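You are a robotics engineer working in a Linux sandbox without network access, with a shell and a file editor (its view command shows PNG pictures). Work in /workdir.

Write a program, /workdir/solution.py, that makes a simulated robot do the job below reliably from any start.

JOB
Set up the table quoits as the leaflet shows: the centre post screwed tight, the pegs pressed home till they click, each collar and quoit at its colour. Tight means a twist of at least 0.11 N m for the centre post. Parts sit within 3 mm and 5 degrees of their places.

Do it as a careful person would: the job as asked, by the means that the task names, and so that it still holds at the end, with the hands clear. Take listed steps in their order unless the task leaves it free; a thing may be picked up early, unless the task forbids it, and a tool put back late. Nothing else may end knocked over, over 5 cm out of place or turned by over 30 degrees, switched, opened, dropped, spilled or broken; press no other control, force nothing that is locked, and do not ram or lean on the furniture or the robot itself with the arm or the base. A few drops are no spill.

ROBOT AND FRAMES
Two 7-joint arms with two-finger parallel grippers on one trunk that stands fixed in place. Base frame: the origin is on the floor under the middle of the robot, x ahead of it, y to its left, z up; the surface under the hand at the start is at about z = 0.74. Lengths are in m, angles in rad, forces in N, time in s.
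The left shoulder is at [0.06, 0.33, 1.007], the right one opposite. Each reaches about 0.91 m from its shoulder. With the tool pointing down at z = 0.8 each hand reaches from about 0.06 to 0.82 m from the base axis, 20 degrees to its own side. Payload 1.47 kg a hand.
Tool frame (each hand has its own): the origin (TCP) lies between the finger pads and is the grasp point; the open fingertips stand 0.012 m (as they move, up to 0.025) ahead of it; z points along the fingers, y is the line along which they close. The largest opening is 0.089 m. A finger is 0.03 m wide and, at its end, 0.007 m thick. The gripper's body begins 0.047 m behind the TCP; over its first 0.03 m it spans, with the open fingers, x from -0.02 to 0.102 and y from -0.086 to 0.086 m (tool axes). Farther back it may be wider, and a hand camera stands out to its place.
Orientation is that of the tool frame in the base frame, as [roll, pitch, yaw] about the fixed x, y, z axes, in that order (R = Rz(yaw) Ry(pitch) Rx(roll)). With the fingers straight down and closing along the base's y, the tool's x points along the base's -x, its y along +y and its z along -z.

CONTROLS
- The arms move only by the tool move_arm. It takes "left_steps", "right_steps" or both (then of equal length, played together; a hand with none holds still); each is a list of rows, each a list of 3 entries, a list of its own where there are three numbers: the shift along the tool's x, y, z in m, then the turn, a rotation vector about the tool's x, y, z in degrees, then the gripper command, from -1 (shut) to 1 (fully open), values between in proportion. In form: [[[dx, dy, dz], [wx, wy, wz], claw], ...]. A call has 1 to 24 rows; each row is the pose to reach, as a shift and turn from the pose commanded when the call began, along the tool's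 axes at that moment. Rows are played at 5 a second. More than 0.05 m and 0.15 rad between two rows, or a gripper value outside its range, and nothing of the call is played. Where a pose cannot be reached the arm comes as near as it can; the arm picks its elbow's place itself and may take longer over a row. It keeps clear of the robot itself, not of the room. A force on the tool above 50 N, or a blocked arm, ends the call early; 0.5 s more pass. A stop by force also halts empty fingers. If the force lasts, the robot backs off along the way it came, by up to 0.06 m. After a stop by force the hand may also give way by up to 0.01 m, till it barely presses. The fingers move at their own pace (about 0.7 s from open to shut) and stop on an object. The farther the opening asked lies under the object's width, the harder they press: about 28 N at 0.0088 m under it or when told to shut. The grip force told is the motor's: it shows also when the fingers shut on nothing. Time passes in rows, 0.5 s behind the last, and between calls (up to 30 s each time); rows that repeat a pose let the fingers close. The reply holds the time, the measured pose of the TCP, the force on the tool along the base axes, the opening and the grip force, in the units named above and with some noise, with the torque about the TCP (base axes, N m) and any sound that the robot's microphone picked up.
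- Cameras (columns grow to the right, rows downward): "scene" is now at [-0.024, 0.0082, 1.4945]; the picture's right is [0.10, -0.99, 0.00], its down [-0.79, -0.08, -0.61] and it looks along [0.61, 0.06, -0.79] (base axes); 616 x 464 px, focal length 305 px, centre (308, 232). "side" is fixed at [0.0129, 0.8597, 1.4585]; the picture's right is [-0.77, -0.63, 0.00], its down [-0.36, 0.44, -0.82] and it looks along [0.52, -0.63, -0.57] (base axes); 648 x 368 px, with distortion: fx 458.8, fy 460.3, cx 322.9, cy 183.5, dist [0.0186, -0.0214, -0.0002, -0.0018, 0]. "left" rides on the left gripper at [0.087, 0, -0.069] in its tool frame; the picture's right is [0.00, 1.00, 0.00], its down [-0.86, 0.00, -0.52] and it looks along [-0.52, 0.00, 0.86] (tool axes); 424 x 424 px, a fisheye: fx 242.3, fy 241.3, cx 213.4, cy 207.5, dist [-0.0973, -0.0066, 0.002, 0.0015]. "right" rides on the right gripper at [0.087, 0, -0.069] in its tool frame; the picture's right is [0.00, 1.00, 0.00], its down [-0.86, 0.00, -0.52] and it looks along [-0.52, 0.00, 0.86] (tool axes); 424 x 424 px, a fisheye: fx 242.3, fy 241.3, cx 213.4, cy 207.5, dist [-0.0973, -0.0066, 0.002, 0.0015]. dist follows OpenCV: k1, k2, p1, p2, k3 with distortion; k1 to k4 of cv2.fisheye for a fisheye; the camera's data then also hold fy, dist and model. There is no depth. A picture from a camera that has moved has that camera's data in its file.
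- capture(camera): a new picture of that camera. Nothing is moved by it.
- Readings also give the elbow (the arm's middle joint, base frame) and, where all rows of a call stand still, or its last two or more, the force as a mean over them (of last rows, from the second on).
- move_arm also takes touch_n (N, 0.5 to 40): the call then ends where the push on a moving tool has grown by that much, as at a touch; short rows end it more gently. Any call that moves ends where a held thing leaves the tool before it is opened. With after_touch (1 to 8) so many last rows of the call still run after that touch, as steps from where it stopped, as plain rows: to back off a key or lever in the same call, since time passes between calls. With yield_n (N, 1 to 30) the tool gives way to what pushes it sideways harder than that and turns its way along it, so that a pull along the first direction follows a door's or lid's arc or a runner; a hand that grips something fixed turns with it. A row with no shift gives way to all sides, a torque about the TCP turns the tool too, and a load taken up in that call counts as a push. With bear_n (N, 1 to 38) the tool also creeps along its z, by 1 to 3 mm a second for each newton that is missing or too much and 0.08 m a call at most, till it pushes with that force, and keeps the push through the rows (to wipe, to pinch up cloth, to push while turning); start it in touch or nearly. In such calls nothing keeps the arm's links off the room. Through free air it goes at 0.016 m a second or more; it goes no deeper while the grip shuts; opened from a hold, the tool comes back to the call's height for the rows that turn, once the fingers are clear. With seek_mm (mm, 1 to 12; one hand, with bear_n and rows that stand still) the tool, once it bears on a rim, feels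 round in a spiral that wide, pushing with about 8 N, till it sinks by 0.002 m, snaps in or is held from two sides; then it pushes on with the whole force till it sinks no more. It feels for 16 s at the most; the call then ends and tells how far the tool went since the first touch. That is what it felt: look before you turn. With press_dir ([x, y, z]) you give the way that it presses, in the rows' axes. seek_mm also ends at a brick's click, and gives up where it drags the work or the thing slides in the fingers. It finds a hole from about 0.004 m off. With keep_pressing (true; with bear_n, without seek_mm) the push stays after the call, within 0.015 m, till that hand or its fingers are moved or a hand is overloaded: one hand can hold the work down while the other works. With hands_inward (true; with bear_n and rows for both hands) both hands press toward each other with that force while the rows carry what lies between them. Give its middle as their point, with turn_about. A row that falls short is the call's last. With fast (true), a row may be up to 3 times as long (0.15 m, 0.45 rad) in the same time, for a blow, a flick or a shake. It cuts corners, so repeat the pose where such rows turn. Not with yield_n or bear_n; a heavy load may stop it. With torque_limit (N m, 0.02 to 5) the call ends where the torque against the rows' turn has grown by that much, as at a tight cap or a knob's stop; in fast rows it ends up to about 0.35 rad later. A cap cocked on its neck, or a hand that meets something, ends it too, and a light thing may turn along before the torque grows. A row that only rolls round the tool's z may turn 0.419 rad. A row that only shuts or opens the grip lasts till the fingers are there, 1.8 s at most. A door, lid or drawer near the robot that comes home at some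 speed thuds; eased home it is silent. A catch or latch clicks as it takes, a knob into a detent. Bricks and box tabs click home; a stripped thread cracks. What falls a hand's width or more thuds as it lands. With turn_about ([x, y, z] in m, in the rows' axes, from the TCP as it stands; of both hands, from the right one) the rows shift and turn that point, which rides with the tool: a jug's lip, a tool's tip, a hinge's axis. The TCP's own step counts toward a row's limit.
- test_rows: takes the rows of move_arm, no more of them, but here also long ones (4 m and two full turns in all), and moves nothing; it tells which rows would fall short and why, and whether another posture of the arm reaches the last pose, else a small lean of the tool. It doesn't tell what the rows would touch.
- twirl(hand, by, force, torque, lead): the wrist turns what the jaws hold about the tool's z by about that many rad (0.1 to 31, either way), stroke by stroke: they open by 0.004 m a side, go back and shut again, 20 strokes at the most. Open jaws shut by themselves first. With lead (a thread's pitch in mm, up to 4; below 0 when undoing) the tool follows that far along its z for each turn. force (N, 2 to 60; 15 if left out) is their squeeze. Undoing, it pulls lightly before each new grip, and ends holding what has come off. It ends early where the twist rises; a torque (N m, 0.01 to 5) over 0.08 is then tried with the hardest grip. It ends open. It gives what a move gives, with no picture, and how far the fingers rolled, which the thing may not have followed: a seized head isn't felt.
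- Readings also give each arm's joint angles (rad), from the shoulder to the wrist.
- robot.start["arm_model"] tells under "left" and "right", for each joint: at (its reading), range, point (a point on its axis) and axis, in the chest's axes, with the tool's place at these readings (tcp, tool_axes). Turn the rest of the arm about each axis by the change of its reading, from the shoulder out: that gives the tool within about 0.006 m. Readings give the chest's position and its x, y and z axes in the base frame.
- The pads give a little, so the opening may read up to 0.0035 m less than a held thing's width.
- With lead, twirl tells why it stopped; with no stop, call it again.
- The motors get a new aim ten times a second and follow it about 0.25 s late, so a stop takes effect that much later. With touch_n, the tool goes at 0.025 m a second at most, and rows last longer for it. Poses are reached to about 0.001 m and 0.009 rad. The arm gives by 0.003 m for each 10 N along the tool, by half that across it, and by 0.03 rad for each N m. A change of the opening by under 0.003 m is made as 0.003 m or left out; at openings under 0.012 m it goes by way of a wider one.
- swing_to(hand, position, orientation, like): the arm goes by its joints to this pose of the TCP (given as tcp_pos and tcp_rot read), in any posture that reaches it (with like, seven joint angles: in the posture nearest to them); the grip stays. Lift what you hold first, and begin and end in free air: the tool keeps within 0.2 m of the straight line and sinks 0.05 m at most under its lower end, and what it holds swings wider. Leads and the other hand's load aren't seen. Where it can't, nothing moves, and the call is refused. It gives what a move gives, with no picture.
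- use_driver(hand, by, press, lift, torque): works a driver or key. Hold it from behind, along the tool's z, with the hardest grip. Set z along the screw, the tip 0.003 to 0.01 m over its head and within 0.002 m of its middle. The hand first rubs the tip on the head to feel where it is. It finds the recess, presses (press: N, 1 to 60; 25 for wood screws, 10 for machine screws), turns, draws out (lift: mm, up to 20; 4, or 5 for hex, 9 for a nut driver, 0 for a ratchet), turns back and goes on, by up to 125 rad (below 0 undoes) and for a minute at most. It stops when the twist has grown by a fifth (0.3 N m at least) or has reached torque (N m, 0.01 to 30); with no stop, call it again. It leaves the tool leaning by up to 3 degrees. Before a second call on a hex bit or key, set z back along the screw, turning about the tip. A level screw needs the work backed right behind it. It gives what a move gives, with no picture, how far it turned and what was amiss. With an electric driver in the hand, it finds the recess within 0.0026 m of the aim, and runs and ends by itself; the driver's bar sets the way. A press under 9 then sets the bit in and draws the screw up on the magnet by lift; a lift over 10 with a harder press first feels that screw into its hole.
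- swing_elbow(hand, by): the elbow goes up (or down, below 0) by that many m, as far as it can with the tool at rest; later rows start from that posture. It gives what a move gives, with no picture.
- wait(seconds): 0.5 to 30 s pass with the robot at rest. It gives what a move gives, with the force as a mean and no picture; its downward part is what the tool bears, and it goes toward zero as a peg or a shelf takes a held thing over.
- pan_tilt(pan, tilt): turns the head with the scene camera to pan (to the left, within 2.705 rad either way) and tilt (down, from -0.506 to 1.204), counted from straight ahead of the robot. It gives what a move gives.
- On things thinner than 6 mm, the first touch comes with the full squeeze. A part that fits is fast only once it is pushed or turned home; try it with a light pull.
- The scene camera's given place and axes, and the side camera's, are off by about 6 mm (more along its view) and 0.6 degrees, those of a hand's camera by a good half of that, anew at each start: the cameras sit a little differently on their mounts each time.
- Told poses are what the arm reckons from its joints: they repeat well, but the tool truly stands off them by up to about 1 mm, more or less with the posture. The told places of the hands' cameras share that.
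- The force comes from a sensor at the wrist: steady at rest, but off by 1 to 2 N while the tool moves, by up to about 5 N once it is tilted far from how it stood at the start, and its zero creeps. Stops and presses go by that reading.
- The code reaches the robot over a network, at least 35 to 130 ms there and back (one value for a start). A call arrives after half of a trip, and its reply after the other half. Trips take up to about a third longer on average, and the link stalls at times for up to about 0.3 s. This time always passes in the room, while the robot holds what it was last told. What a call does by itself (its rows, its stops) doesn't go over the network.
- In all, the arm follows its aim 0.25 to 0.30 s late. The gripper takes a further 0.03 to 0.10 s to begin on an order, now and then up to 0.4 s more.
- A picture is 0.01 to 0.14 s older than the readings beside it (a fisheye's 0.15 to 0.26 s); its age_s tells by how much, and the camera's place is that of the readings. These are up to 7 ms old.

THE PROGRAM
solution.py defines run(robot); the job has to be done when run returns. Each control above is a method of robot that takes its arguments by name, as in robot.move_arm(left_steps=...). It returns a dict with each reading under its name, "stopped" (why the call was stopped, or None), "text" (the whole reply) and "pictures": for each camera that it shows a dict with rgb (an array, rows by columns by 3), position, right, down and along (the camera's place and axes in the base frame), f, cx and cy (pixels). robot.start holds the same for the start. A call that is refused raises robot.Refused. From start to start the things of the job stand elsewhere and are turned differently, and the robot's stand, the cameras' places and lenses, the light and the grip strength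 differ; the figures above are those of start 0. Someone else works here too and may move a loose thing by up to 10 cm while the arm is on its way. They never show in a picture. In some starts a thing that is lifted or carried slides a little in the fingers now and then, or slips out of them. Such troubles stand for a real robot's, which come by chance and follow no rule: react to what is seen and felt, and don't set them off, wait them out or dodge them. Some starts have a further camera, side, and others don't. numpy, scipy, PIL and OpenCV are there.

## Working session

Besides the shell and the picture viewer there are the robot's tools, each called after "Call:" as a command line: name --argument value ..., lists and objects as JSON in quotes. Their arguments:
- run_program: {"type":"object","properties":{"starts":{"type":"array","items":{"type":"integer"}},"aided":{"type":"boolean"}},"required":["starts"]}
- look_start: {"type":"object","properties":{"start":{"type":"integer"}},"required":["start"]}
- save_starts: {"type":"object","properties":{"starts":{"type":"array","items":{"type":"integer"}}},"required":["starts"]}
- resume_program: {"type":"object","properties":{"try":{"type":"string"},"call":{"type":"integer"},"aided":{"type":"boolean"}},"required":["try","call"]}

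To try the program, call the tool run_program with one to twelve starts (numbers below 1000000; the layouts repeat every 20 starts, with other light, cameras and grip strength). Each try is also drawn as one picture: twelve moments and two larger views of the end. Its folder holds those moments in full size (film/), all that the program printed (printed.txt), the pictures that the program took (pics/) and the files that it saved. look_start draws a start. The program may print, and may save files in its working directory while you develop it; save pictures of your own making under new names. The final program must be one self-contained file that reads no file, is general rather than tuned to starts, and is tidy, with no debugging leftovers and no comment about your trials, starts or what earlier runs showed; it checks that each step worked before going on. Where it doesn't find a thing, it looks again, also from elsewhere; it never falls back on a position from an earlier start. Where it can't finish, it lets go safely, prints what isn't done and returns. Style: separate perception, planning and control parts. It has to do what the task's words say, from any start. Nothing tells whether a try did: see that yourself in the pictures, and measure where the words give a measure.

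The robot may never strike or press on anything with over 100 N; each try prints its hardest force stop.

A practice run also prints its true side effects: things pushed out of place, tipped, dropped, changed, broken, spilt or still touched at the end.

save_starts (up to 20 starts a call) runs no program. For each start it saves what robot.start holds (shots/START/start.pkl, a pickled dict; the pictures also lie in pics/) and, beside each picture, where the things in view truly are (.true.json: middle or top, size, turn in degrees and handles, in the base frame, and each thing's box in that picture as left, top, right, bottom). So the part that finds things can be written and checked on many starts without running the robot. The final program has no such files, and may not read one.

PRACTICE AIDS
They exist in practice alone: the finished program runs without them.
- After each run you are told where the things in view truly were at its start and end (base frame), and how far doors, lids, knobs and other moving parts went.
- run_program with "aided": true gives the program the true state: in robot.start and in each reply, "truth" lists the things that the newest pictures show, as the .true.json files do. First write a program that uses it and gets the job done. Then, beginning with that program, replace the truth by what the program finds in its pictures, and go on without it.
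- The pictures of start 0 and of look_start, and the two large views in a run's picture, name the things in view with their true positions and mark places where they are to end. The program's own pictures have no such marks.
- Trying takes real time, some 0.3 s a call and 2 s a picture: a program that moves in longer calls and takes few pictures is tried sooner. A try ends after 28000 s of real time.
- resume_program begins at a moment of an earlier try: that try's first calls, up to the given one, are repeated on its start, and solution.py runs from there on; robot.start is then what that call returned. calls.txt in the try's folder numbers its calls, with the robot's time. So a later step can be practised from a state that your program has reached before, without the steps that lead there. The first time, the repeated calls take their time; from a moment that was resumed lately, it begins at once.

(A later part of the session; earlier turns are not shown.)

View /tmp/m.png

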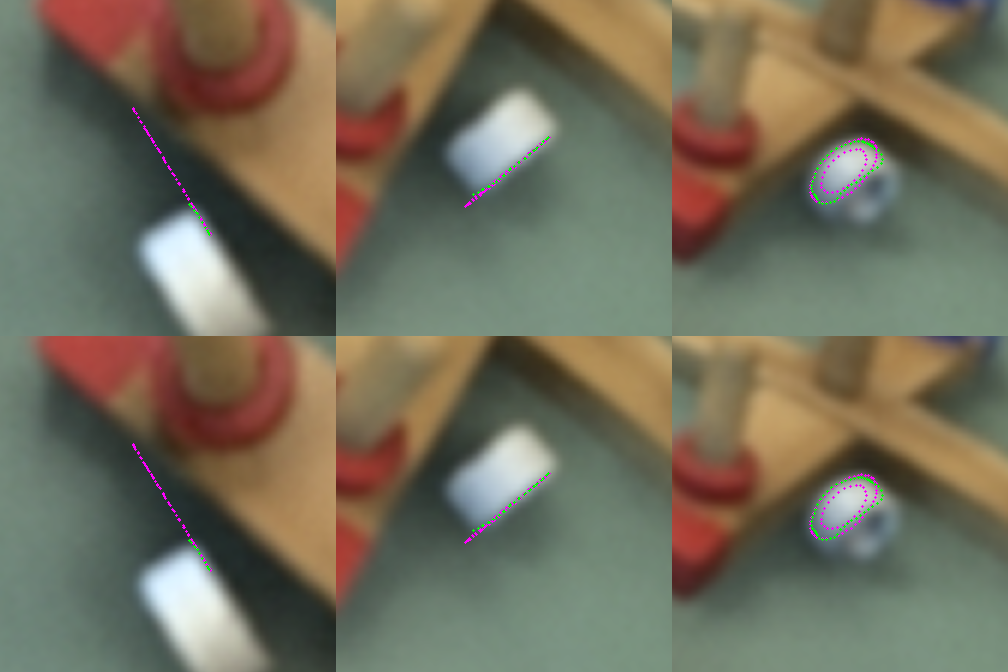

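```bash
cd /workdir && wc -l src/*.py && cat src/00_head.py src/10_shapes.py src/20_vision.py
```

```text
   149 src/00_head.py
   179 src/10_shapes.py
   372 src/20_vision.py
   311 src/30_scene.py
   366 src/40_plan.py
   217 src/50_control.py
   252 src/55_skills.py
   267 src/60_job.py
  2113 total
"""Set up the table quoits: cross, centre post, pegs, collars, quoits.

The file has four parts: perception (pictures to poses), planning (poses to
grips and routes), control (grips and routes to robot calls) and the job.
Poses are 4 x 4 matrices in the base frame; units are m, rad and N.
"""
import collections
import contextlib
import itertools

import cv2
import numpy as np
from scipy.spatial.transform import Rotation

# ----------------------------------------------------------------------------
# The kit, the leaflet and the robot
# ----------------------------------------------------------------------------

TABLE = 0.74
TRAY = TABLE + 0.008
RACK = TRAY + 0.015
DECK = TABLE + 0.02                # top face of the cross
TENON = 0.012
HOLE_PITCH = 0.09
TIGHT = 0.11

# The leaflet's view from above, in the frame of the cross: x to green, y to red.
SEATS = {"blue": (0.0, -HOLE_PITCH), "green": (HOLE_PITCH, 0.0), "yellow": (-HOLE_PITCH, 0.0),
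         "red": (0.0, HOLE_PITCH), "white": (0.0, 0.0)}

HANDS = ("left", "right")
SHOULDER = {"left": np.array([0.06, 0.33, 1.007]), "right": np.array([0.06, -0.33, 1.007])}
FULL_OPENING = 0.0888
CAMERA_AT = np.array([0.087, 0.0, -0.069])
CAMERA_ALONG = np.array([-0.517, 0.0, 0.856])
CAMERA_TILT = 0.543                # at this tilt of the tool its camera looks straight down
UP = np.array([0.0, 0.0, 1.0])


class Setback(Exception):
    """A step did not work; the text says what was seen or felt."""


def frame(position=(0, 0, 0), turn=(0, 0, 0)):
    pose = np.eye(4)
    pose[:3, :3] = Rotation.from_rotvec(turn).as_matrix()
    pose[:3, 3] = position
    return pose


def shifted(pose, by):
    return frame(by) @ pose


def apply(pose, points):
    return np.asarray(points) @ pose[:3, :3].T + pose[:3, 3]


def inverse(pose):
    return np.linalg.inv(pose)


def unit(vectors):
    return vectors / (np.linalg.norm(vectors, axis=-1, keepdims=True) + 1e-12)


def wrap(angle):
    return (angle + np.pi) % (2 * np.pi) - np.pi


def ramp(value, zero, one):
    return np.clip((value - zero) / (one - zero), 0, 1)


def yaw_of(pose):
    return np.arctan2(pose[1, 0], pose[0, 0])


def angle_of(cosine):
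    return np.arccos(np.clip(cosine, -1, 1))


def lean_of(pose):
    return angle_of(pose[2, 2])


def turn_between(a, b):
    """The shortest rotation vector that takes the direction a to b."""
    axis = np.cross(a, b)
    return unit(axis) * np.arctan2(np.linalg.norm(axis), np.dot(a, b))


def distance(a, b):
    return np.linalg.norm(a[:3, 3] - b[:3, 3])


def circle(radius, z=0.0, count=24):
    angle = np.linspace(0, 2 * np.pi, count, endpoint=False)
    return np.column_stack([radius * np.cos(angle), radius * np.sin(angle), np.full(count, z)])


def grid(*axes):
    return np.array(list(itertools.product(*axes)), float)


def balls(centres, radius):
    return np.column_stack([centres, np.full(len(centres), radius)])


def carried(pose, spheres):
    return np.column_stack([apply(pose, spheres[:, :3]), spheres[:, 3]])


def around(spheres, position, radius):
    return spheres[np.linalg.norm(spheres[:, :2] - position[:2], axis=1) < radius]


NO_SPHERES = np.zeros((0, 4))
ON_SIDE = frame(turn=(0, -np.pi / 2, 0))       # a round part that has fallen over, with its foot toward +x


def is_on_side(pose):
    return lean_of(pose) > 1.0


def fingertip(opening):
    """How far the fingertips stand ahead of the TCP; they swing on 55 mm links."""
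    return np.sqrt(0.055 ** 2 - (opening / 2 - 0.0095) ** 2) - 0.0303


def hand_boxes(opening):
    """The hand as boxes (lowest corner, highest corner) in the tool frame; the camera is last."""
    half, tip = opening / 2, fingertip(opening)
    finger = [(0.015, half, half + 0.007, tip - 0.011, tip),
              (0.015, half, half + 0.013, tip - 0.040, tip - 0.010),
              (0.018, half, half + 0.022, tip - 0.056, tip - 0.036),
              (0.016, min(half, 0.014), half + 0.015, -0.05, min(tip - 0.045, -0.03)),
              (0.008, half + 0.01, half + 0.035, tip - 0.066, tip - 0.044),
              (0.008, half + 0.02, min(half + 0.05, 0.086), tip - 0.095, tip - 0.058)]
    boxes = [[(-x, min(side * y0, side * y1), z0), (x, max(side * y0, side * y1), z1)]
             for x, y0, y1, z0, z1 in finger for side in (1, -1)]
    boxes += [[(-0.024, -0.05, -0.10), (0.033, 0.05, -0.047)],
              [(-0.038, -0.05, -0.19), (0.038, 0.05, -0.10)],
              [(-0.056, -0.018, -0.124), (-0.024, 0.018, -0.081)],
              [(-0.07, -0.06, -0.30), (0.05, 0.06, -0.17)],
              [(0.036, -0.008, -0.13), (0.09, 0.008, -0.088)],
              [(0.078, -0.015, -0.102), (0.113, 0.015, -0.066)]]
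    return np.array(boxes)


# ----------------------------------------------------------------------------
# Perception: the shapes of the parts
# ----------------------------------------------------------------------------
# A shape gives the edges that an eye at some place sees of it, as a list of
# (colour on the inner side, points, tangents, outward directions); spheres that
# fill it; and a stencil of (colour, weight, points) to find it by from above.

def outline(vertices, eye, spacing):
    """Points, tangents and outward directions on the outline of a convex solid."""
    axis = unit(np.clip(eye, vertices.min(0), vertices.max(0)) - eye)
    across = unit(np.cross(axis, (0.31, 0.57, 0.76)))
    rays = vertices - eye
    flat = rays @ np.column_stack([across, np.cross(axis, across)]) / np.maximum(rays @ axis, 1e-6)[:, None]
    corners = vertices[cv2.convexHull(flat.astype(np.float32), returnPoints=False).ravel()]
    sides = np.roll(corners, -1, axis=0) - corners
    ends = np.cumsum(np.linalg.norm(sides, axis=1))
    along = np.arange(spacing / 2, ends[-1], spacing)
    which = np.searchsorted(ends, along)
    tangents = unit(sides[which])
    points = corners[which] + sides[which] - tangents * (ends[which] - along)[:, None]
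    return points, tangents, points - vertices.mean(0)


def rim(colour, radius, centre, outward, count):
    spokes = circle(1.0, count=count)
    return colour, centre + radius * spokes, np.cross(UP, spokes), outward * spokes


def chosen(colour, edge, keep):
    return (colour, *(values[keep] for values in edge))


def turned_edges(edges, pose, eye):
    return [(colour, apply(pose, points), tangents @ pose[:3, :3].T, outward @ pose[:3, :3].T)
            for colour, points, tangents, outward in edges(apply(inverse(pose), eye))]


class Bar:
    """A cross bar about its middle, with the first colour at its +x end."""
    half = np.array([0.128, 0.018, 0.01])
    paint_from = 0.106
    width = 0.036
    height = 0.02
    yaws = np.radians(np.arange(0, 360, 4))

    def __init__(self, front, back, holes):
        self.ends = ((front, 1), (back, -1))
        self.holes = holes
        self.spheres = balls(grid(np.linspace(-0.124, 0.124, 36), np.linspace(-0.014, 0.014, 5), [0.006]), 0.004)
        along = np.r_[-0.1:-0.025:0.008, 0.028:0.101:0.008]
        self.stencil = [("wood", 0.5, grid(along, (-0.012, 0, 0.012))),
                        ("wood", -0.4, grid(along, (-0.032, 0.032)))]
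        self.stencil += [(colour, 0.25, grid(side * np.array([0.111, 0.117, 0.123]), (-0.012, 0, 0.012)))
                         for colour, side in self.ends]

    def edges(self, eye):
        edge = outline(grid(*zip(-self.half, self.half)), eye, 0.003)
        x = edge[0][:, 0]
        found = [chosen("wood", edge, (abs(x) > 0.026) & (abs(x) < self.paint_from - 0.004))]
        for colour, side in self.ends:
            found.append(chosen(colour, edge, side * x > self.paint_from + 0.003))
            line = grid([side * self.paint_from], np.linspace(-0.014, 0.014, 8), [self.half[2]])
            found.append((colour, line, np.tile((0, 1.0, 0), (8, 1)), np.tile((-side, 0, 0.0), (8, 1))))
        return found + [rim("light", radius, (x, 0, self.half[2]), -1, 16) for x, radius in self.holes]


class Cross:
    """Both bars joined, in the frame of the upper one."""
    height = Bar.height
    yaws = Bar.yaws
    lower_in_upper = frame(turn=(0, 0, -np.pi / 2))

    def __init__(self, lower, upper):
        self.bars = [(lower, self.lower_in_upper)] + ([(upper, np.eye(4))] if upper else [])
        self.spheres = np.vstack([carried(pose, bar.spheres) for bar, pose in self.bars])
        self.stencil = [(colour, weight / len(self.bars), points @ pose[:2, :2].T)
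                        for bar, pose in self.bars for colour, weight, points in bar.stencil]

    def edges(self, eye):
        return [edge for bar, pose in self.bars for edge in turned_edges(bar.edges, pose, eye)]


class Stick:
    """A peg or the post about its middle, with its tapered end at +z."""
    colour = "round wood"

    def __init__(self, radius, height, taper, tenon):
        self.width, self.height, self.tenon = 2 * radius, height, tenon
        top, foot = height / 2, -height / 2
        self.shoulder = foot + tenon
        self.shaft = np.vstack([circle(radius, foot + tenon), circle(radius, top - taper),
                                circle(radius - 0.001, top - 0.43 * taper), circle(radius - 0.0033, top)])
        self.tip = np.vstack([circle(0.0038, foot), circle(0.0048, foot + 0.0015), circle(0.0048, foot + tenon)])
        self.spheres = balls(grid([0], [0], np.linspace(foot + radius, top - radius, 12)), radius)

    def edges(self, eye):
        """Those of the shaft; the tenon of an upright peg is mostly in a hole."""
        shaft = outline(self.shaft, eye, 0.0015)
        return [chosen(self.colour, shaft, (shaft[0][:, 2] > self.shoulder + 0.001) | (not self.tenon))]

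    def tenon_edges(self, eye):
        tip = outline(self.tip, eye, 0.001)
        to_shoulder = (self.shoulder - eye[2]) / (tip[0][:, 2:] - eye[2] + 1e-9)
        clear = np.linalg.norm((eye + to_shoulder * (tip[0] - eye))[:, :2], axis=1) > self.width / 2 + 0.001
        return [chosen(self.colour, tip, clear & (tip[0][:, 2] < self.shoulder - 0.001))]


class Collar:
    width = 0.0285
    height = 0.013
    tenon = 0.0
    yaws = (0.0,)

    def __init__(self, colour):
        self.colour = colour
        self.bore = 0.0095 if colour == "white" else 0.0076
        outer, top = self.width / 2, self.height / 2
        self.body = np.vstack([circle(radius, side * z, 36) for side in (1, -1)
                               for radius, z in ((outer, top - 0.0015), (outer - 0.0012, top))])
        self.spheres = balls(np.vstack([circle(0.0105, z, 12) for z in (-0.0025, 0.0025)]), 0.004)
        self.stencil = [(colour, 1.0, circle(0.0115)[:, :2]), (colour, -1.0, circle(0.023)[:, :2])]

    def edges(self, eye):
        top = np.array([0, 0, np.sign(eye[2]) * (self.height / 2 - 0.0005)])
        bore = rim("light", self.bore, top, -1, 24)
        if self.colour == "white":
            return [rim("white", self.width / 2 - 0.0002, top, 1, 48), bore]
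        return [(self.colour, *outline(self.body, eye, 0.002)), bore]


class Quoit:
    radius = 0.024
    rope = 0.0053
    width = 2 * (radius + rope)
    height = 0.011
    yaws = (0.0,)

    def __init__(self, colour):
        self.colour = colour
        self.spheres = balls(circle(self.radius, count=24), self.height / 2)
        self.stencil = [(colour, 1.0, circle(self.radius, count=48)[:, :2]),
                        (colour, -0.5, circle(0.012)[:, :2]), (colour, -0.5, circle(0.037, count=48)[:, :2])]

    def edges(self, eye):
        core = circle(self.radius, count=60)
        tangents = unit(np.cross(UP, core))
        sideways = unit(np.cross(tangents, core - eye))
        return [(self.colour, core + side * self.rope * sideways, tangents, side * sideways) for side in (1, -1)]


class Fallen:
    """A stick or a collar on its side, in a level frame whose x points to its foot."""
    yaws = np.radians(np.arange(0, 180, 6))

    def __init__(self, upright):
        self.upright = upright
        self.width = self.height = upright.width
        self.spheres = carried(ON_SIDE, upright.spheres)
        along = np.linspace(-0.38, 0.38, 13) * upright.height
        back = grid(along, np.array([-0.25, 0, 0.25]) * self.width)
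        flanks = np.array([-1, 1]) * self.width / 2
        ends = np.array([-1, 1]) * (upright.height / 2 + 0.007)
        # Wood on wood shows only as a bright ridge between two shadows.
        self.stencil = [(upright.colour, 0.5, back), (upright.colour, -0.3, grid(along, 1.7 * flanks)),
                        (upright.colour, -0.2, grid(ends, [0])),
                        ("light", 1.0, back), ("light", -1.0, grid(along, 1.2 * flanks))]

    def edges(self, eye):
        tenon = turned_edges(self.upright.tenon_edges, ON_SIDE, eye) if self.upright is PEG else []
        return turned_edges(self.upright.edges, ON_SIDE, eye) + tenon


PEG_HOLES = [(HOLE_PITCH, 0.005), (-HOLE_PITCH, 0.005)]
LOWER_BAR = Bar("blue", "red", PEG_HOLES)
UPPER_BAR = Bar("green", "yellow", PEG_HOLES + [(0.0, 0.0036)])
POST = Stick(0.009, 0.084, 0.009, 0.0)
PEG = Stick(0.007, 0.074, 0.005, TENON)


# ----------------------------------------------------------------------------
# Perception: pictures, edge fitting and search
# ----------------------------------------------------------------------------

TABLE_COLOUR = np.array([0.85, 1.0, 0.88], np.float32)
# colour: (middle hue, hue range with full score, with no score, saturation with no score, with full score)
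HUES = {"wood": (30, 11, 16, 0.16, 0.32), "round wood": (40, 20, 38, 0.12, 0.24), "table": (135, 45, 70, 0.05, 0.1),
        "yellow": (48, 15, 20, 0.3, 0.5), "red": (-8, 17, 26, 0.25, 0.45),
        "green": (138, 28, 45, 0.24, 0.42), "blue": (222, 20, 35, 0.25, 0.45)}
PAINTS = ("yellow", "red", "green", "blue")


class Camera:
    """What is learnt about a hand camera: how it sits on its mount, and its colour cast."""

    def __init__(self):
        self.mount = np.eye(4)
        self.table_colour = None

    def balance(self, rgb):
        """The picture scaled so that the table top has its standard colour, and overexposed white stays white."""
        pixels = cv2.blur(rgb, (5, 5))[20:290:3, 60:364:3].reshape(-1, 3)
        pixels = pixels[pixels.mean(1) > 35]
        chroma = pixels / pixels.sum(1, keepdims=True)
        if self.table_colour is None:
            greenness = np.where(np.ptp(chroma, axis=1) < 0.11, chroma[:, 1], 0)
            low, high = np.percentile(greenness, (78, 95))
            self.table_colour = np.median(pixels[(greenness >= low) & (greenness <= high)], axis=0)
        for _ in range(3):
            near = np.linalg.norm((chroma - self.table_colour / self.table_colour.sum()) * (1, 2, 1), axis=1) < 0.025
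            if near.mean() > 0.05:
                self.table_colour = np.median(pixels[near], axis=0)
        balanced = rgb * (TABLE_COLOUR / self.table_colour)
< truncated lines 373-441 >
... of wood, but grows more vivid.
            score = score * ramp(hue + 40 * saturation, 61, 66)
        elif "wood" in colour:
            score = score * (1 - self.score("yellow") * ramp(saturation, 0.5, 0.62))
        return score * (ramp(value, 0.2, 0.35) if colour == "blue" else ramp(value, 0.08, 0.16))


def sample(image, pixels):
    pixels = pixels.astype(np.float32)
    return cv2.remap(image, pixels[..., 0], pixels[..., 1], cv2.INTER_LINEAR)


class Edges:
    """Where one view shows a shape's edges, sought within reach pixels of where they are expected."""

    def __init__(self, view, shape, pose, reach, spheres):
        self.view = view
        groups = shape.edges(apply(inverse(pose), view.pose[:3, 3]))
        colours = np.concatenate([[group[0]] * len(group[1]) for group in groups])
        points, tangents, outward = (np.vstack([group[i] for group in groups]) for i in (1, 2, 3))
        seen = view.sees(apply(pose, points), spheres)
        self.expected = int(seen.sum())
        colours, points, tangents, outward = colours[seen], points[seen], tangents[seen], outward[seen]
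        pixels = view.project(apply(pose, points))
        normals = unit(view.project(apply(pose, points + 1e-4 * tangents)) - pixels) @ np.array([[0, 1], [-1, 0]])
        away = view.project(apply(pose, points + 1e-4 * unit(outward))) - pixels
        normals *= np.sign((away * normals).sum(1, keepdims=True))
        offsets, found = self._search(colours, pixels, normals, reach) if self.expected else (np.zeros(0), seen[seen])
        self.points, self.normals = points[found], normals[found]
        self.targets = (pixels + offsets[:, None] * normals)[found]

    def _search(self, colours, pixels, normals, reach):
        steps = np.arange(-reach - 4, reach + 4.01, 0.5)
        lines = pixels[:, None] + steps[:, None] * normals[:, None]
        profile = np.zeros(lines.shape[:2], np.float32)
        for colour in set(colours):
            score = self.view.score("white edge" if colour == "white" else colour)
            profile[colours == colour] = sample(score, lines[colours == colour])
        fall = cv2.filter2D(profile, -1, np.array([[1, 1, 1, 1, 0.5, 0, -0.5, -1, -1, -1, -1]]) / 4.5)
        rgb = sample(self.view.rgb, lines)
        # Gloss hides the colour of round wood, so there any sharp change counts too.
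        change = cv2.filter2D(np.log(rgb + 0.1), -1, np.array([[1, 1, 1, 0, -1, -1, -1]]) / 3)
        change = np.minimum(np.linalg.norm(change, axis=2), 0.4) * (colours == "round wood")[:, None]
        strength = (0.7 * fall + 1.5 * change) * (abs(steps) <= reach)
        best = np.clip(np.argmax(strength * (1 - 0.3 * (steps / reach) ** 2), axis=1), 8, len(steps) - 9)
        rows = np.arange(len(best))
        window = rgb[rows[:, None], best[:, None] + np.arange(-5, 6)]
        # The edge of a painted part is where its colour ends, however dark its side is.
        window = window / (window.sum(2, keepdims=True) + 0.15) ** (0.7 * np.isin(colours, PAINTS))[:, None, None]
        contrast = window[:, :2].mean(1) - window[:, -2:].mean(1)
        slope = np.maximum(((window[:, :-2] - window[:, 2:]) * contrast[:, None]).sum(2), 0) ** 3 + 1e-15
        return steps[best] + slope @ np.arange(-2, 2.01, 0.5) / slope.sum(1), strength[rows, best] > 0.21

    def errors(self, pose, camera=None):
        return ((self.view.project(apply(pose, self.points), camera) - self.targets) * self.normals).sum(1)


def solve(errors, start, spread, scale):
    """Robust least squares of pixel errors; each unknown is held to zero within its spread."""
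    x, spread = np.array(start, float), np.asarray(spread, float)
    for _ in range(4):
        now = errors(x)
        jacobian = np.column_stack([(errors(x + step) - now) / 1e-6 for step in 1e-6 * np.eye(len(x))]) * spread
        weights = 1 / (1 + (now / scale) ** 2) ** 2
        normal = (jacobian.T * weights) @ jacobian + np.eye(len(x))
        x -= spread * np.linalg.solve(normal, (jacobian.T * weights) @ now + x / spread)
    return x


class Fit:
    """The pose near a guess at which a shape's edges match the views.

    spread tells how far the guess may be off along and about its own axes.
    A seventh unknown takes up the blur that makes a thing look fatter or thinner.
    match is the share of the edge points in sight that the views confirm;
    merit is less where it took much blur, as with a thing of another thickness.
    """

    def __init__(self, shape, guess, views, spread, spheres=NO_SPHERES, reach=8):
        x = np.zeros(7)
        spread = np.r_[np.maximum(spread, 1e-6), 0.2]

        def pose(x):
            return guess @ frame(x[:3], x[3:6])

        def errors(x):
            return np.concatenate([e.errors(pose(x)) for e in edges]) + x[6]

        for width in (reach, 0.7 * reach, 0.45 * reach, 2.5, 2):
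            width = max(2, round(width))
            edges = [Edges(view, shape, pose(x), width, spheres) for view in views]
            x = solve(errors, x, spread, 0.6 * width)
        self.pose, self.views = pose(x), views
        self.confirmed = int((abs(errors(x)) < 1.3).sum())
        self.expected = sum(e.expected for e in edges)
        self.match = self.confirmed / max(self.expected, 25)
        self.merit = self.match - 0.25 * abs(x[6])


def colour_share(ring, pose, views, spheres):
    """How much of the top of a ring at some pose has its colour in the views."""
    colour, _, points = ring.stencil[0]
    points = apply(pose, np.column_stack([points, np.full(len(points), ring.height / 2 - 0.002)]))
    colour = "grey" if colour == "white" else colour
    scores = [sample(view.score(colour), view.project(points)[None])[0, view.sees(points, spheres)] for view in views]
    return sum(score.sum() for score in scores) / max(sum(len(score) for score in scores), 1)


def relief(shape, pose, views, spheres):
    """How much a fallen part differs from what shows beside it, on the flank and in the view where it does least."""
    ends = (shape.tenon - shape.height / 2 + 0.006, shape.height / 2 - 0.006)
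    axis = apply(pose, grid([0], [0], np.linspace(*ends, 15)))
    least = 1.0
    for view in views:
        seen = axis[view.sees(axis, spheres)]
        if len(seen) >= 5:
            across = shape.width * unit(np.cross(pose[:3, 2], seen - view.pose[:3, 3]))
            lines = seen[:, None] + np.linspace(-0.75, 0.75, 13)[:, None] * across[:, None]
            profile = np.median(np.log(sample(view.rgb, view.project(lines)) + 0.1), axis=0)
            contrast = np.linalg.norm(profile - max(profile[4:9], key=sum), axis=1)
            least = min(least, contrast[:4].max(), contrast[9:].max())
    return least


def flat(shift, turn=0.0, height=0.0, lean=0.0):
    """The spread of a guess for a thing that lies or stands."""
    return np.array([shift, shift, height, lean, lean, turn])


def fit_held(shape, held, view):
    """The pose of a held part; it may have sunk between the pads, swung about them or been pushed aside."""
    swing = 0.01 if isinstance(shape, Stick) else 0.06
    steady = Fit(shape, held, [view], (0.0007, 0.0002, 0.0005, 0.003, 0.01, 0.003), reach=3)
    slid = Fit(shape, held, [view], (0.0007, 0.0002, 0.004, 0.003, swing, 0.003), reach=14)
    sunk = held[2, 3] - slid.pose[2, 3]
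    fits = [slid] if sunk > -0.0015 and slid.match > max(0.55, steady.match + (0.02 if sunk > 0.002 else 0.15)) else []
    if steady.match < 0.2:
        aside = Fit(shape, held, [view], (0.005, 0.0002, 0.0005, 0.003, 0.01, 0.003), reach=18)
        fits += [aside] if aside.match > 0.65 else []
    return max(fits, key=lambda fit: fit.merit).pose if fits else held


def calibrate(views, shape, guess):
    """Find how a camera sits on its mount from views of one level thing; gives the thing's pose and the match."""
    camera = views[0].camera
    start = camera.mount
    spread = np.r_[[0.003] * 3, [0.007] * 3, 0.02, 0.02, 0.1, [0.0003] * 3 * len(views)]

    def pose(x):
        return guess @ frame((x[6], x[7], 0), (0, 0, x[8]))

    def errors(x):
        mount = start @ frame(x[:3], x[3:6])
        return np.concatenate([e.errors(pose(x), shifted(e.view.told @ mount, slip))
                               for e, slip in zip(edges, x[9:].reshape(-1, 3))])

    x = np.zeros(len(spread))
    own = [Fit(shape, guess, [view], flat(0.01, 0.05, 0.004, 0.01), reach=14).pose for view in views]
    for reach, scale in ((3, 30.0), (3, 3.0), (3, 1.0)):
        edges = [Edges(view, shape, near, reach, NO_SPHERES) for view, near in zip(views, own)]
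        x = solve(errors, x, spread, scale)
    match = (abs(errors(x)) < 1.2).sum() / max(sum(e.expected for e in edges), 1)
    return start @ frame(x[:3], x[3:6]), pose(x), match


class Plan:
    """The table as the views show it from straight above."""
    cell = 0.0025
    corner = np.array([0.30, -0.80])
    size = (280, 680)

    def __init__(self, views):
        self.views = views
        self.cells = np.stack(np.indices(self.size), axis=-1) * self.cell + self.corner
        self.lookups = {}
        self.bare = self.score("table", TABLE) > 0.5
        top = self.filled(np.vstack(self.patches(self.bare, 0.03, bridge=0.02) or [self.cells.reshape(-1, 2)]))
        grey = (self.score("grey", TRAY) > 0.5) & top
        # The leaflet stands up, so in the table's plane it seems to reach far back.
        self.leaflet = next((patch for patch in self.patches(grey, 0.012) if patch[:, 0].max() > 0.95), None)
        self.field = top if self.leaflet is None else top & ~self.filled(self.leaflet, 0.003)
        self.trays = self.patches(grey & self.field, 0.02, bridge=0.06)
        self.field &= np.any([np.linalg.norm(self.cells - at[:2], axis=-1) < 0.88 for at in SHOULDER.values()], axis=0)

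    @classmethod
    def index(cls, points):
        cells = np.round((np.asarray(points)[:, :2] - cls.corner) / cls.cell).astype(int)
        return tuple(np.clip(cells, 0, np.array(cls.size) - 1).T)

    def _lookup(self, z):
        if z not in self.lookups:
            points = np.dstack([self.cells, np.full(self.size, z)])
            coarse = points[::2, ::2]
            self.lookups[z] = []
            for view in self.views:
                rays = coarse.reshape(-1, 3) - view.pose[:3, 3]
                weight = view.sees(coarse.reshape(-1, 3)) * (unit(rays)[:, 2] < -0.5) / (rays ** 2).sum(1) ** 2
                weight = weight.reshape(coarse.shape[:2]).repeat(2, 0).repeat(2, 1).astype(np.float32)
                self.lookups[z].append((view.project(points), weight))
        return self.lookups[z]

    def layers(self, colour, z):
        """For each view: the colour's score at that height, and how well the view shows each cell."""
        return [(sample(view.score(colour), pixels), weight)
                for view, (pixels, weight) in zip(self.views, self._lookup(z))]

    def score(self, colour, z):
        layers = self.layers(colour, z)
        return sum(score * weight for score, weight in layers) / (sum(weight for _, weight in layers) + 1e-6)

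    def filled(self, points, margin=0.0):
        """The cells within a margin of the convex hull of some points."""
        cells = np.round((points - self.corner) / self.cell).astype(np.int32)[:, ::-1]
        mask = cv2.fillConvexPoly(np.zeros(self.size, np.uint8), cv2.convexHull(cells.copy()), 1)
        return cv2.distanceTransform(1 - mask, cv2.DIST_L2, 3) * self.cell <= margin

    def near(self, points, margin):
        """The cells within a margin of any of some points."""
        far = np.ones(self.size, np.uint8)
        far[self.index(points)] = 0
        return cv2.distanceTransform(far, cv2.DIST_L2, 5) * self.cell <= margin

    def peaks(self, score, least, count, apart):
        score = score * self.field
        for _ in range(count):
            cell = np.unravel_index(np.argmax(score), score.shape)
            if score[cell] < least:
                return
            yield cell
            score[np.linalg.norm(self.cells - self.cells[cell], axis=-1) < apart] = -1

    def lying(self, shape, count=4, floor=TRAY, within=True, before=None):
        """Likely poses of a thing that lies flat, the best first; what an earlier plan shows too counts less."""
        z = floor + 0.009
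        scores = {colour: self.score(colour, z) - (0.7 * before.score(colour, z) if before else 0)
                  for colour in {colour for colour, _, _ in shape.stencil}}
        radius = int(max(np.linalg.norm(points, axis=1).max() for _, _, points in shape.stencil) / self.cell) + 2
        best, best_yaw = np.full(self.size, -1.0), np.zeros(self.size)
        for yaw in shape.yaws:
            kernels = {colour: np.zeros((2 * radius + 1,) * 2, np.float32) for colour in scores}
            for colour, weight, points in shape.stencil:
                cells = np.round(points @ frame(turn=yaw * UP)[:2, :2].T / self.cell).astype(int) + radius
                np.add.at(kernels[colour], tuple(cells.T), weight / len(points))
            total = sum(cv2.filter2D(scores[colour], -1, kernels[colour], borderType=cv2.BORDER_CONSTANT)
                        for colour in scores)
            best_yaw[total > best] = yaw
            best = np.maximum(best, total)
        best = cv2.GaussianBlur(best, (0, 0), 0.8) * within
        return [frame((*self.cells[cell], floor + shape.height / 2 - 0.002), best_yaw[cell] * UP)
                for cell in self.peaks(best, 0.2, count, 0.025)]

    def standing(self, within, count=10):
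        """Likely places of upright sticks: wood at every height in every view, and none round the tip."""
        layers = [layer for z in (RACK + 0.02, RACK + 0.04, RACK + 0.056) for layer in self.layers("round wood", z)]
        seen = sum((weight > 0).astype(np.float32) for _, weight in layers)
        doubt = sum((1 - score) * (weight > 0) for score, weight in layers) / np.maximum(seen, 1)
        ring = cv2.circle(np.zeros((13, 13), np.float32), (6, 6), 6, 1)
        free = np.max([cv2.filter2D((1 - score) * (weight > 0), -1, ring / ring.sum()) * score
                       for score, weight in layers[-len(self.views):]], axis=0)
        likely = cv2.GaussianBlur(np.exp(-8 * doubt) * free ** 2 * (seen >= 6), (0, 0), 1.0)
        return [self.cells[cell] for cell in self.peaks(likely * within, 0.05, count, 0.022)]

    def patches(self, mask, least_area, bridge=0.0):
        """The cells of each large patch of a mask, as points, with gaps up to bridge closed."""
        mask = cv2.morphologyEx(mask.astype(np.uint8), cv2.MORPH_OPEN, np.ones((5, 5), np.uint8))
        mask = cv2.morphologyEx(mask, cv2.MORPH_CLOSE, np.ones((int(bridge / self.cell) | 1,) * 2, np.uint8))
        count, labels, stats, _ = cv2.connectedComponentsWithStats(mask)
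        order = sorted(range(1, count), key=lambda i: -stats[i, cv2.CC_STAT_AREA])
        return [self.cells[labels == i] for i in order if stats[i, cv2.CC_STAT_AREA] * self.cell ** 2 > least_area]
```

```bash
cd /workdir && cat src/30_scene.py
```

```text
# ----------------------------------------------------------------------------
# Perception: what is where
# ----------------------------------------------------------------------------

class Part:
    """A part of the kit, with its seat in the frame of the cross and the part that must be there before it."""

    def __init__(self, name, shape, seat=None, base=None):
        self.name, self.shape, self.seat, self.base = name, shape, seat, base
        self.pose = None
        self.held = False
        self.seated = False
        self.fast = False          # screwed tight or pressed home
        self.trust = 1.0           # in the find that gave the pose
        self.placings = 0
        self.views = []            # the views that show it where it now is
        self.missed = []           # the hand's poses at grasps that failed

    @property
    def spheres(self):
        return carried(self.pose, self.shape.spheres)


def on_deck(colour, shape, sunk=0.0):
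    return frame((*SEATS[colour], Bar.height / 2 + shape.height / 2 - sunk))


class Scene:
    def __init__(self):
        self.cross = Part("lower bar", Cross(LOWER_BAR, None))
        self.upper = Part("upper bar", UPPER_BAR, np.eye(4))
        self.post = Part("centre post", POST, on_deck("white", POST), self.upper)
        self.pegs = [Part("peg for " + colour, PEG, on_deck(colour, PEG, TENON), self.post)
                     for colour in SEATS if colour != "white"]
        self.collars = [Part(colour + " collar", Collar(colour), on_deck(colour, Collar), stick)
                        for colour, stick in zip(SEATS, [*self.pegs, self.post])]
        self.quoits = [Part(colour + " quoit", Quoit(colour), on_deck(colour, Quoit), collar)
                       for colour, collar in zip(SEATS, self.collars)]
        self.parts = [self.upper, self.post, *self.pegs, *self.collars, *self.quoits]
        self.leaflet = NO_SPHERES
        self.rack = NO_SPHERES
        self.pin = NO_SPHERES          # on which the post stands in its tray
        self.trays = np.zeros(Plan.size, bool)
        self.bare = np.zeros(Plan.size, bool)
        self.first_views = []      # the table before anything was moved
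        self.mirages = []          # the poses from which a part could not be fetched

    def loose(self, parts=None):
        return [part for part in parts or self.parts if not part.seated and not part.held]

    def target(self, part):
        return self.cross.pose @ part.seat

    def spheres(self, *left_out):
        """Everything known that stands on the table or is held, but for the parts named."""
        parts = [part for part in [self.cross, *self.parts] if part.pose is not None and part not in left_out]
        return np.vstack([self.leaflet, self.rack, self.pin] + [part.spheres for part in parts])

    def hiding(self, *left_out):
        """The spheres that may hide a thing from a camera above the table."""
        return self.spheres(*left_out)[len(self.leaflet):]

    def floor(self, points):
        """The height of what a thing would lie on at each point: the table, a tray, the cross or the rack."""
        heights = np.where(self.trays[Plan.index(points)], TRAY, TABLE)
        for top, spheres in ((DECK, self.cross.spheres), (RACK, self.rack)):
            apart = np.linalg.norm(np.asarray(points)[:, None, :2] - spheres[:, :2], axis=2)
            heights[(apart < 0.0052).any(1)] = top
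        return heights

    def is_bare(self, points):
        return self.bare[Plan.index(points)].all()

    def move_cross(self, pose):
        self.cross.pose = shifted(pose, (DECK - Bar.height / 2 - pose[2, 3]) * UP)
        for part in self.parts:
            if part.seated:
                part.pose = self.target(part)

    def book(self, part, seated):
        """Note that a part is at its seat, or that it is not."""
        if seated or part.seated:
            part.pose, part.views = self.target(part) if seated else None, []
        part.seated = seated
        self.cross.shape = Cross(LOWER_BAR, UPPER_BAR if self.upper.seated else None)

    def read_surroundings(self, plan):
        """Map the trays, the bare table top and the leaflet."""
        self.bare = plan.bare
        self.trays = np.zeros(Plan.size, bool)
        for patch in plan.trays:
            self.trays |= plan.filled(cv2.boxPoints(cv2.minAreaRect(patch.astype(np.float32))), 0.009)
        if plan.leaflet is not None:
            hull = cv2.convexHull(plan.leaflet.astype(np.float32))[:, 0]
            corners = np.column_stack([hull, np.full(len(hull), TABLE)])
            # Its foot is the line of support, facing the robot, along which the outline runs longest.
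            feet = []
            for yaw in np.radians(np.arange(-35, 36)):
                local = apply(frame(turn=-yaw * UP), corners)
                front = local[local[:, 0] < local[:, 0].min() + 0.012]
                feet.append((np.ptp(front[:, 1]) - 5 * np.ptp(front[:, 0]), yaw, front))
            _, yaw, front = max(feet, key=lambda foot: foot[0])
            sheet = grid([0], front[:, 1].mean() + np.arange(-0.23, 0.24, 0.02), np.arange(0, 0.3, 0.02))
            sheet[:, 0] = 0.3 * sheet[:, 2] + front[:, 0].min() + 0.012
            self.leaflet = balls(apply(frame(TABLE * UP, yaw * UP), sheet), 0.012)

    def track_cross(self, views, reach=8):
        """Update the cross from views that show it about where it was."""
        spheres = self.hiding(self.cross, *[self.upper] * self.upper.seated)
        fit = Fit(self.cross.shape, self.cross.pose, views, flat(0.01, 0.05, 0.0003), spheres, reach)
        if fit.match < 0.5 or fit.confirmed < 40:
            return False
        self.move_cross(fit.pose)
        return True

    def find_cross(self, plan):
        known = self.cross.pose
        for guess in plan.lying(self.cross.shape):
            self.move_cross(guess)
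            if self.track_cross(nearest_views(plan.views, guess, 1), reach=10):
                return True
        self.cross.pose = known
        if known is not None:
            self.move_cross(known)
        return False

    def check_seat(self, part, views, slack=0.0):
        """Book a part as at its seat or not, if the views tell. One that lies just beside it keeps its pose."""
        ring = isinstance(part.shape, (Collar, Quoit))
        if isinstance(part.shape, Stick):
            spread, aside, above = flat(0.002, 0, 0.005, 0.05), 0.0045, TENON
        elif isinstance(part.shape, Bar):
            spread, aside, above = flat(0.003, 0.02, 0.003, 0.04), 0.003, 0.003
        else:
            # A quoit has play round its collar; it is laid again while there is hope of doing better.
            limit = min(0.003, 0.0017 + 0.0004 * part.placings) if isinstance(part.shape, Quoit) else 0.003
            spread, aside, above = flat(0.004), limit, 0.003
        target, spheres = self.target(part), self.hiding(part, self.cross, self.upper)
        fit = Fit(part.shape, target, views, spread, spheres, 7)
        off = (fit.pose - target)[:3, 3]
        if fit.expected < 25:
            return
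        # Wood shows poorly on wood, so it takes clear evidence to change the belief about a stick.
        needed = 0.65 if isinstance(part.shape, Stick) and not part.seated else 0.47
        if fit.match > needed or ring and fit.match > 0.3 and colour_share(part.shape, fit.pose, views, spheres) > 0.85:
            in_place = np.hypot(*off[:2]) < aside + slack and abs(off[2]) < above + slack
            self.book(part, bool(in_place and lean_of(fit.pose) < 0.14))
            if isinstance(part.shape, Quoit) and not part.seated:
                part.pose, part.views = fit.pose, views
        elif not ring or colour_share(part.shape, target, views, spheres) < 0.6:
            self.book(part, False)

    def review(self, views, slack=0.0):
        """Check which parts are at their seats. What has been made fast or built upon stays there."""
        for part in self.parts:
            settled = part.fast or any(other.seated for other in self.parts if other.base is part)
            if not part.held and not settled and (part.base is None or part.base.seated):
                self.check_seat(part, nearest_views(views, self.target(part), 3), slack)

    def _fit_lying(self, shape, guess, views, spheres, reach):
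        long = isinstance(shape, (Bar, Fallen))
        spread = np.array([0.01, 0.01, 0.005, 0.15, 0.04, 0.05]) if isinstance(shape, Bar) else \
            np.array([0.008, 0.008, 0.005, 0, 0.1, 0.2]) if long else flat(0.008, 0, 0.005, 0.15)
        fit = Fit(shape, guess, views, spread, spheres, reach)
        if lean_of(fit.pose) > 0.2 and lean_of(guess) > 0.1:
            return fit
        # Most things lie level; on even ground it takes strong evidence to think otherwise, the more so on wood.
        floors = self.floor(carried(fit.pose, shape.spheres))
        underside = fit.pose[2, 3] - shape.height / 2
        even = np.ptp(floors) == 0 and floors[0] - 0.01 < underside < max(floors[0], TRAY) + 0.008
        height = floors[0] if even else min((TABLE, TRAY, DECK, RACK), key=lambda floor: abs(floor - underside))
        level = frame((*fit.pose[:2, 3], height + shape.height / 2), yaw_of(fit.pose) * UP)
        lying = Fit(shape, level, views, flat(0.008, spread[5]), spheres, 4)
        evidence = 0.04 if not even else 0.15 if height <= TRAY else 0.3
        return lying if lying.match > fit.match - evidence else fit

    def fit_loose(self, part, guess, views, reach=8):
        """Fit a loose part; None where the views do not bear it out."""
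        spheres = self.hiding(part)
        if is_on_side(guess):
            level = guess @ inverse(ON_SIDE)
            fits = [self._fit_lying(Fallen(part.shape), level @ frame(turn=yaw * UP), views, spheres, reach)
                    for yaw in ((0, np.pi) if isinstance(part.shape, Stick) else (0,))]
            fit = max(fits, key=lambda fit: fit.match)
            fit.pose = fit.pose @ ON_SIDE
        elif isinstance(part.shape, Stick):
            fit = Fit(part.shape, guess, views, flat(0.008, 0, 0.0005, 0.004), spheres, reach)
        else:
            fit = self._fit_lying(part.shape, guess, views, spheres, reach)
        plausible = TABLE < fit.pose[2, 3] < DECK + 0.04 and abs(lean_of(fit.pose) - lean_of(guess)) < 0.8
        # Against its rack a peg shows little more than its top, which will do if it is just where expected.
        confirmed = isinstance(part.shape, Stick) and not is_on_side(guess) and distance(fit.pose, guess) < 0.004
        return fit if plausible and fit.match >= (0.25 if confirmed else 0.5) else None

    def trust(self, fit):
        """The merit of a fit, less for each time that a part could not be fetched from there."""
        return fit.merit - 0.12 * sum(distance(fit.pose, pose) < 0.02 for pose in self.mirages)

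    def best_fit(self, part, guesses, views):
        """The most trusted fit from some guesses, or the first that is good enough."""
        best = None
        for guess in guesses:
            fit = self.fit_loose(part, guess, nearest_views(views, guess, 4 if isinstance(part.shape, Stick) else 2), 9)
            if fit and not is_buried(carried(fit.pose, part.shape.spheres), self.cross.spheres):
                best = max(best or fit, fit, key=self.trust)
                if self.trust(best) > 0.7:
                    break
        return best

    def track(self, part, view):
        """Update a loose part from a new view; False where that shows it to be no longer about where it was."""
        alone = self.fit_loose(part, part.pose, [view])
        if alone is None:
            return view.sees(part.spheres[:, :3], self.hiding(part)).mean() < 0.3
        joint = self.fit_loose(part, alone.pose, nearest_views(part.views, part.pose, 2) + [view], reach=4)
        agreed = joint and distance(joint.pose, alone.pose) < 0.004 and joint.match > 0.8 * alone.match
        part.pose, part.views = (joint.pose, joint.views) if agreed else (alone.pose, alone.views)
        return True

    def find_flat(self, part, plan):
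        """Find a bar or a ring that lies flat."""
        fit = self.best_fit(part, plan.lying(part.shape, 6), plan.views)
        if fit and fit.merit > 0.45:
            part.pose, part.views, part.trust = fit.pose, fit.views, self.trust(fit)

    def find_fallen(self, part, plan, last_look):
        """Find a stick or a collar on its side. Rims and trims look alike, but they show in the first views too."""
        shape, before, spheres, found = Fallen(part.shape), Plan(self.first_views), self.hiding(part), []
        guesses = plan.lying(shape, 10, TABLE + 0.002, ~plan.near(self.cross.spheres, 0.008), before)
        guesses += plan.lying(shape, 10, DECK, plan.near(self.cross.spheres, 0.004), before)
        guesses += plan.lying(shape, 5, RACK, plan.near(self.rack, 0.008), before)
        for guess in guesses:
            fit = self.fit_loose(part, guess @ ON_SIDE, nearest_views(plan.views, guess, 3), 9)
            if fit and not is_buried(carried(fit.pose, part.shape.spheres), spheres):
                earlier = Fit(shape, fit.pose @ inverse(ON_SIDE), nearest_views(before.views, guess, 3),
                              flat(0.002, 0.02), reach=3)
                contrast = relief(part.shape, fit.pose, nearest_views(plan.views, guess, 4), spheres)
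                fit.merit -= 0.3 * earlier.match + 0.15 * ramp(contrast, 0.32, 0.17)
                if self.trust(fit) > 0.55 or last_look and fit.merit > 0.36:
                    found.append(fit)
        fit = max(found, key=self.trust, default=None)
        if fit and (part.pose is None or self.trust(fit) > part.trust):
            part.pose, part.views, part.trust = fit.pose, fit.views, self.trust(fit)

    def footings(self, shape, place):
        """The heights at which the foot of an upright stick may be; one that was dropped can stand on the rack."""
        floor = self.floor([place])[0]
        if not len(self.rack):
            return [RACK - TENON if shape is PEG else floor]
        if not len(around(self.rack, place, 0.008)):
            return [floor]
        return [RACK - TENON, RACK] if shape is PEG else [RACK]

    def find_standing(self, plan):
        """Find the sticks that stand off the cross; the nearest peg gets the first seat."""
        wanted = self.loose([self.post, *self.pegs])
        found = []
        for place in plan.standing(~plan.near(self.cross.spheres, 0.025)):
            for shape, part in {part.shape: part for part in wanted}.items():
                for foot in self.footings(shape, place):
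                    guess = frame((*place, foot + shape.height / 2))
                    guesses = [guess] + [shifted(guess, by) for by in circle(0.005, count=4)]
                    fit = self.best_fit(part, guesses, plan.views)
                    if fit and (fit.merit > 0.6 or self.trust(fit) > 0.5):
                        found.append((shape, fit))
        kept = []
        for shape, fit in sorted(found, key=lambda entry: -self.trust(entry[1])):
            room = sum(part.shape is shape for part in wanted) - sum(kind is shape for kind, _ in kept)
            if room and all(distance(fit.pose, other.pose) > 0.02 for _, other in kept):
                kept.append((shape, fit))
        for shape, fit in sorted(kept, key=lambda entry: distance(entry[1].pose, self.cross.pose)):
            part = next(part for part in wanted if part.shape is shape and part.pose is None)
            part.pose, part.views = fit.pose, fit.views

    def find_holders(self):
        """Place the pin and the rack by the post and the pegs, while these still stand there."""
        if self.post.pose is not None and not len(self.pin):
            self.pin = balls(grid(*self.post.pose[:2, 3:], TRAY + np.array([0.003, 0.007, 0.011])), 0.0035)
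        row = np.array([peg.pose[:3, 3] for peg in self.loose(self.pegs) if peg.pose is not None])
        if len(row) == len(self.pegs):
            along = np.linalg.svd(row - row.mean(0))[2][0]
            rack = frame((*row.mean(0)[:2], RACK - 0.004), np.arctan2(along[1], along[0]) * UP)
            top = grid(np.linspace(-0.096, 0.096, 28), np.linspace(-0.011, 0.011, 4), [0])
            self.rack = carried(rack, balls(top, 0.004))

    def find_parts(self, plan, last_look=False):
        """Forget where the loose parts were, and find them anew; at the last look a doubtful find will do."""
        for part in self.loose():
            part.pose, part.views, part.trust = None, [], 1.0
        if self.loose([self.post, *self.pegs]):
            self.find_standing(plan)
            self.find_holders()
        for part in self.loose([self.upper, *self.collars, *self.quoits]):
            self.find_flat(part, plan)
        for part in self.loose([self.post, *self.pegs, *self.collars]):
            if self.first_views and (part.pose is None or part.trust < 0.65):
                self.find_fallen(part, plan, last_look)
        self.first_views = self.first_views or list(plan.views)


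def is_buried(own, others):
    """Whether a thing would lie inside or under others; all are given as spheres."""
    inside = np.linalg.norm(own[:, None, :2] - others[:, :2], axis=2) < others[:, 3] + 0.004
    return (inside & (own[:, 2:3] < others[:, 2] + others[:, 3] + 0.004)).any(1).mean() > 0.3


def nearest_views(views, pose, count):
    """The views that show a place best."""
    points = pose[:3, 3] + circle(0.02, count=8)
    return sorted(views, key=lambda view: distance(view.pose, pose) / (view.sees(points).mean() + 0.01))[:count]
```

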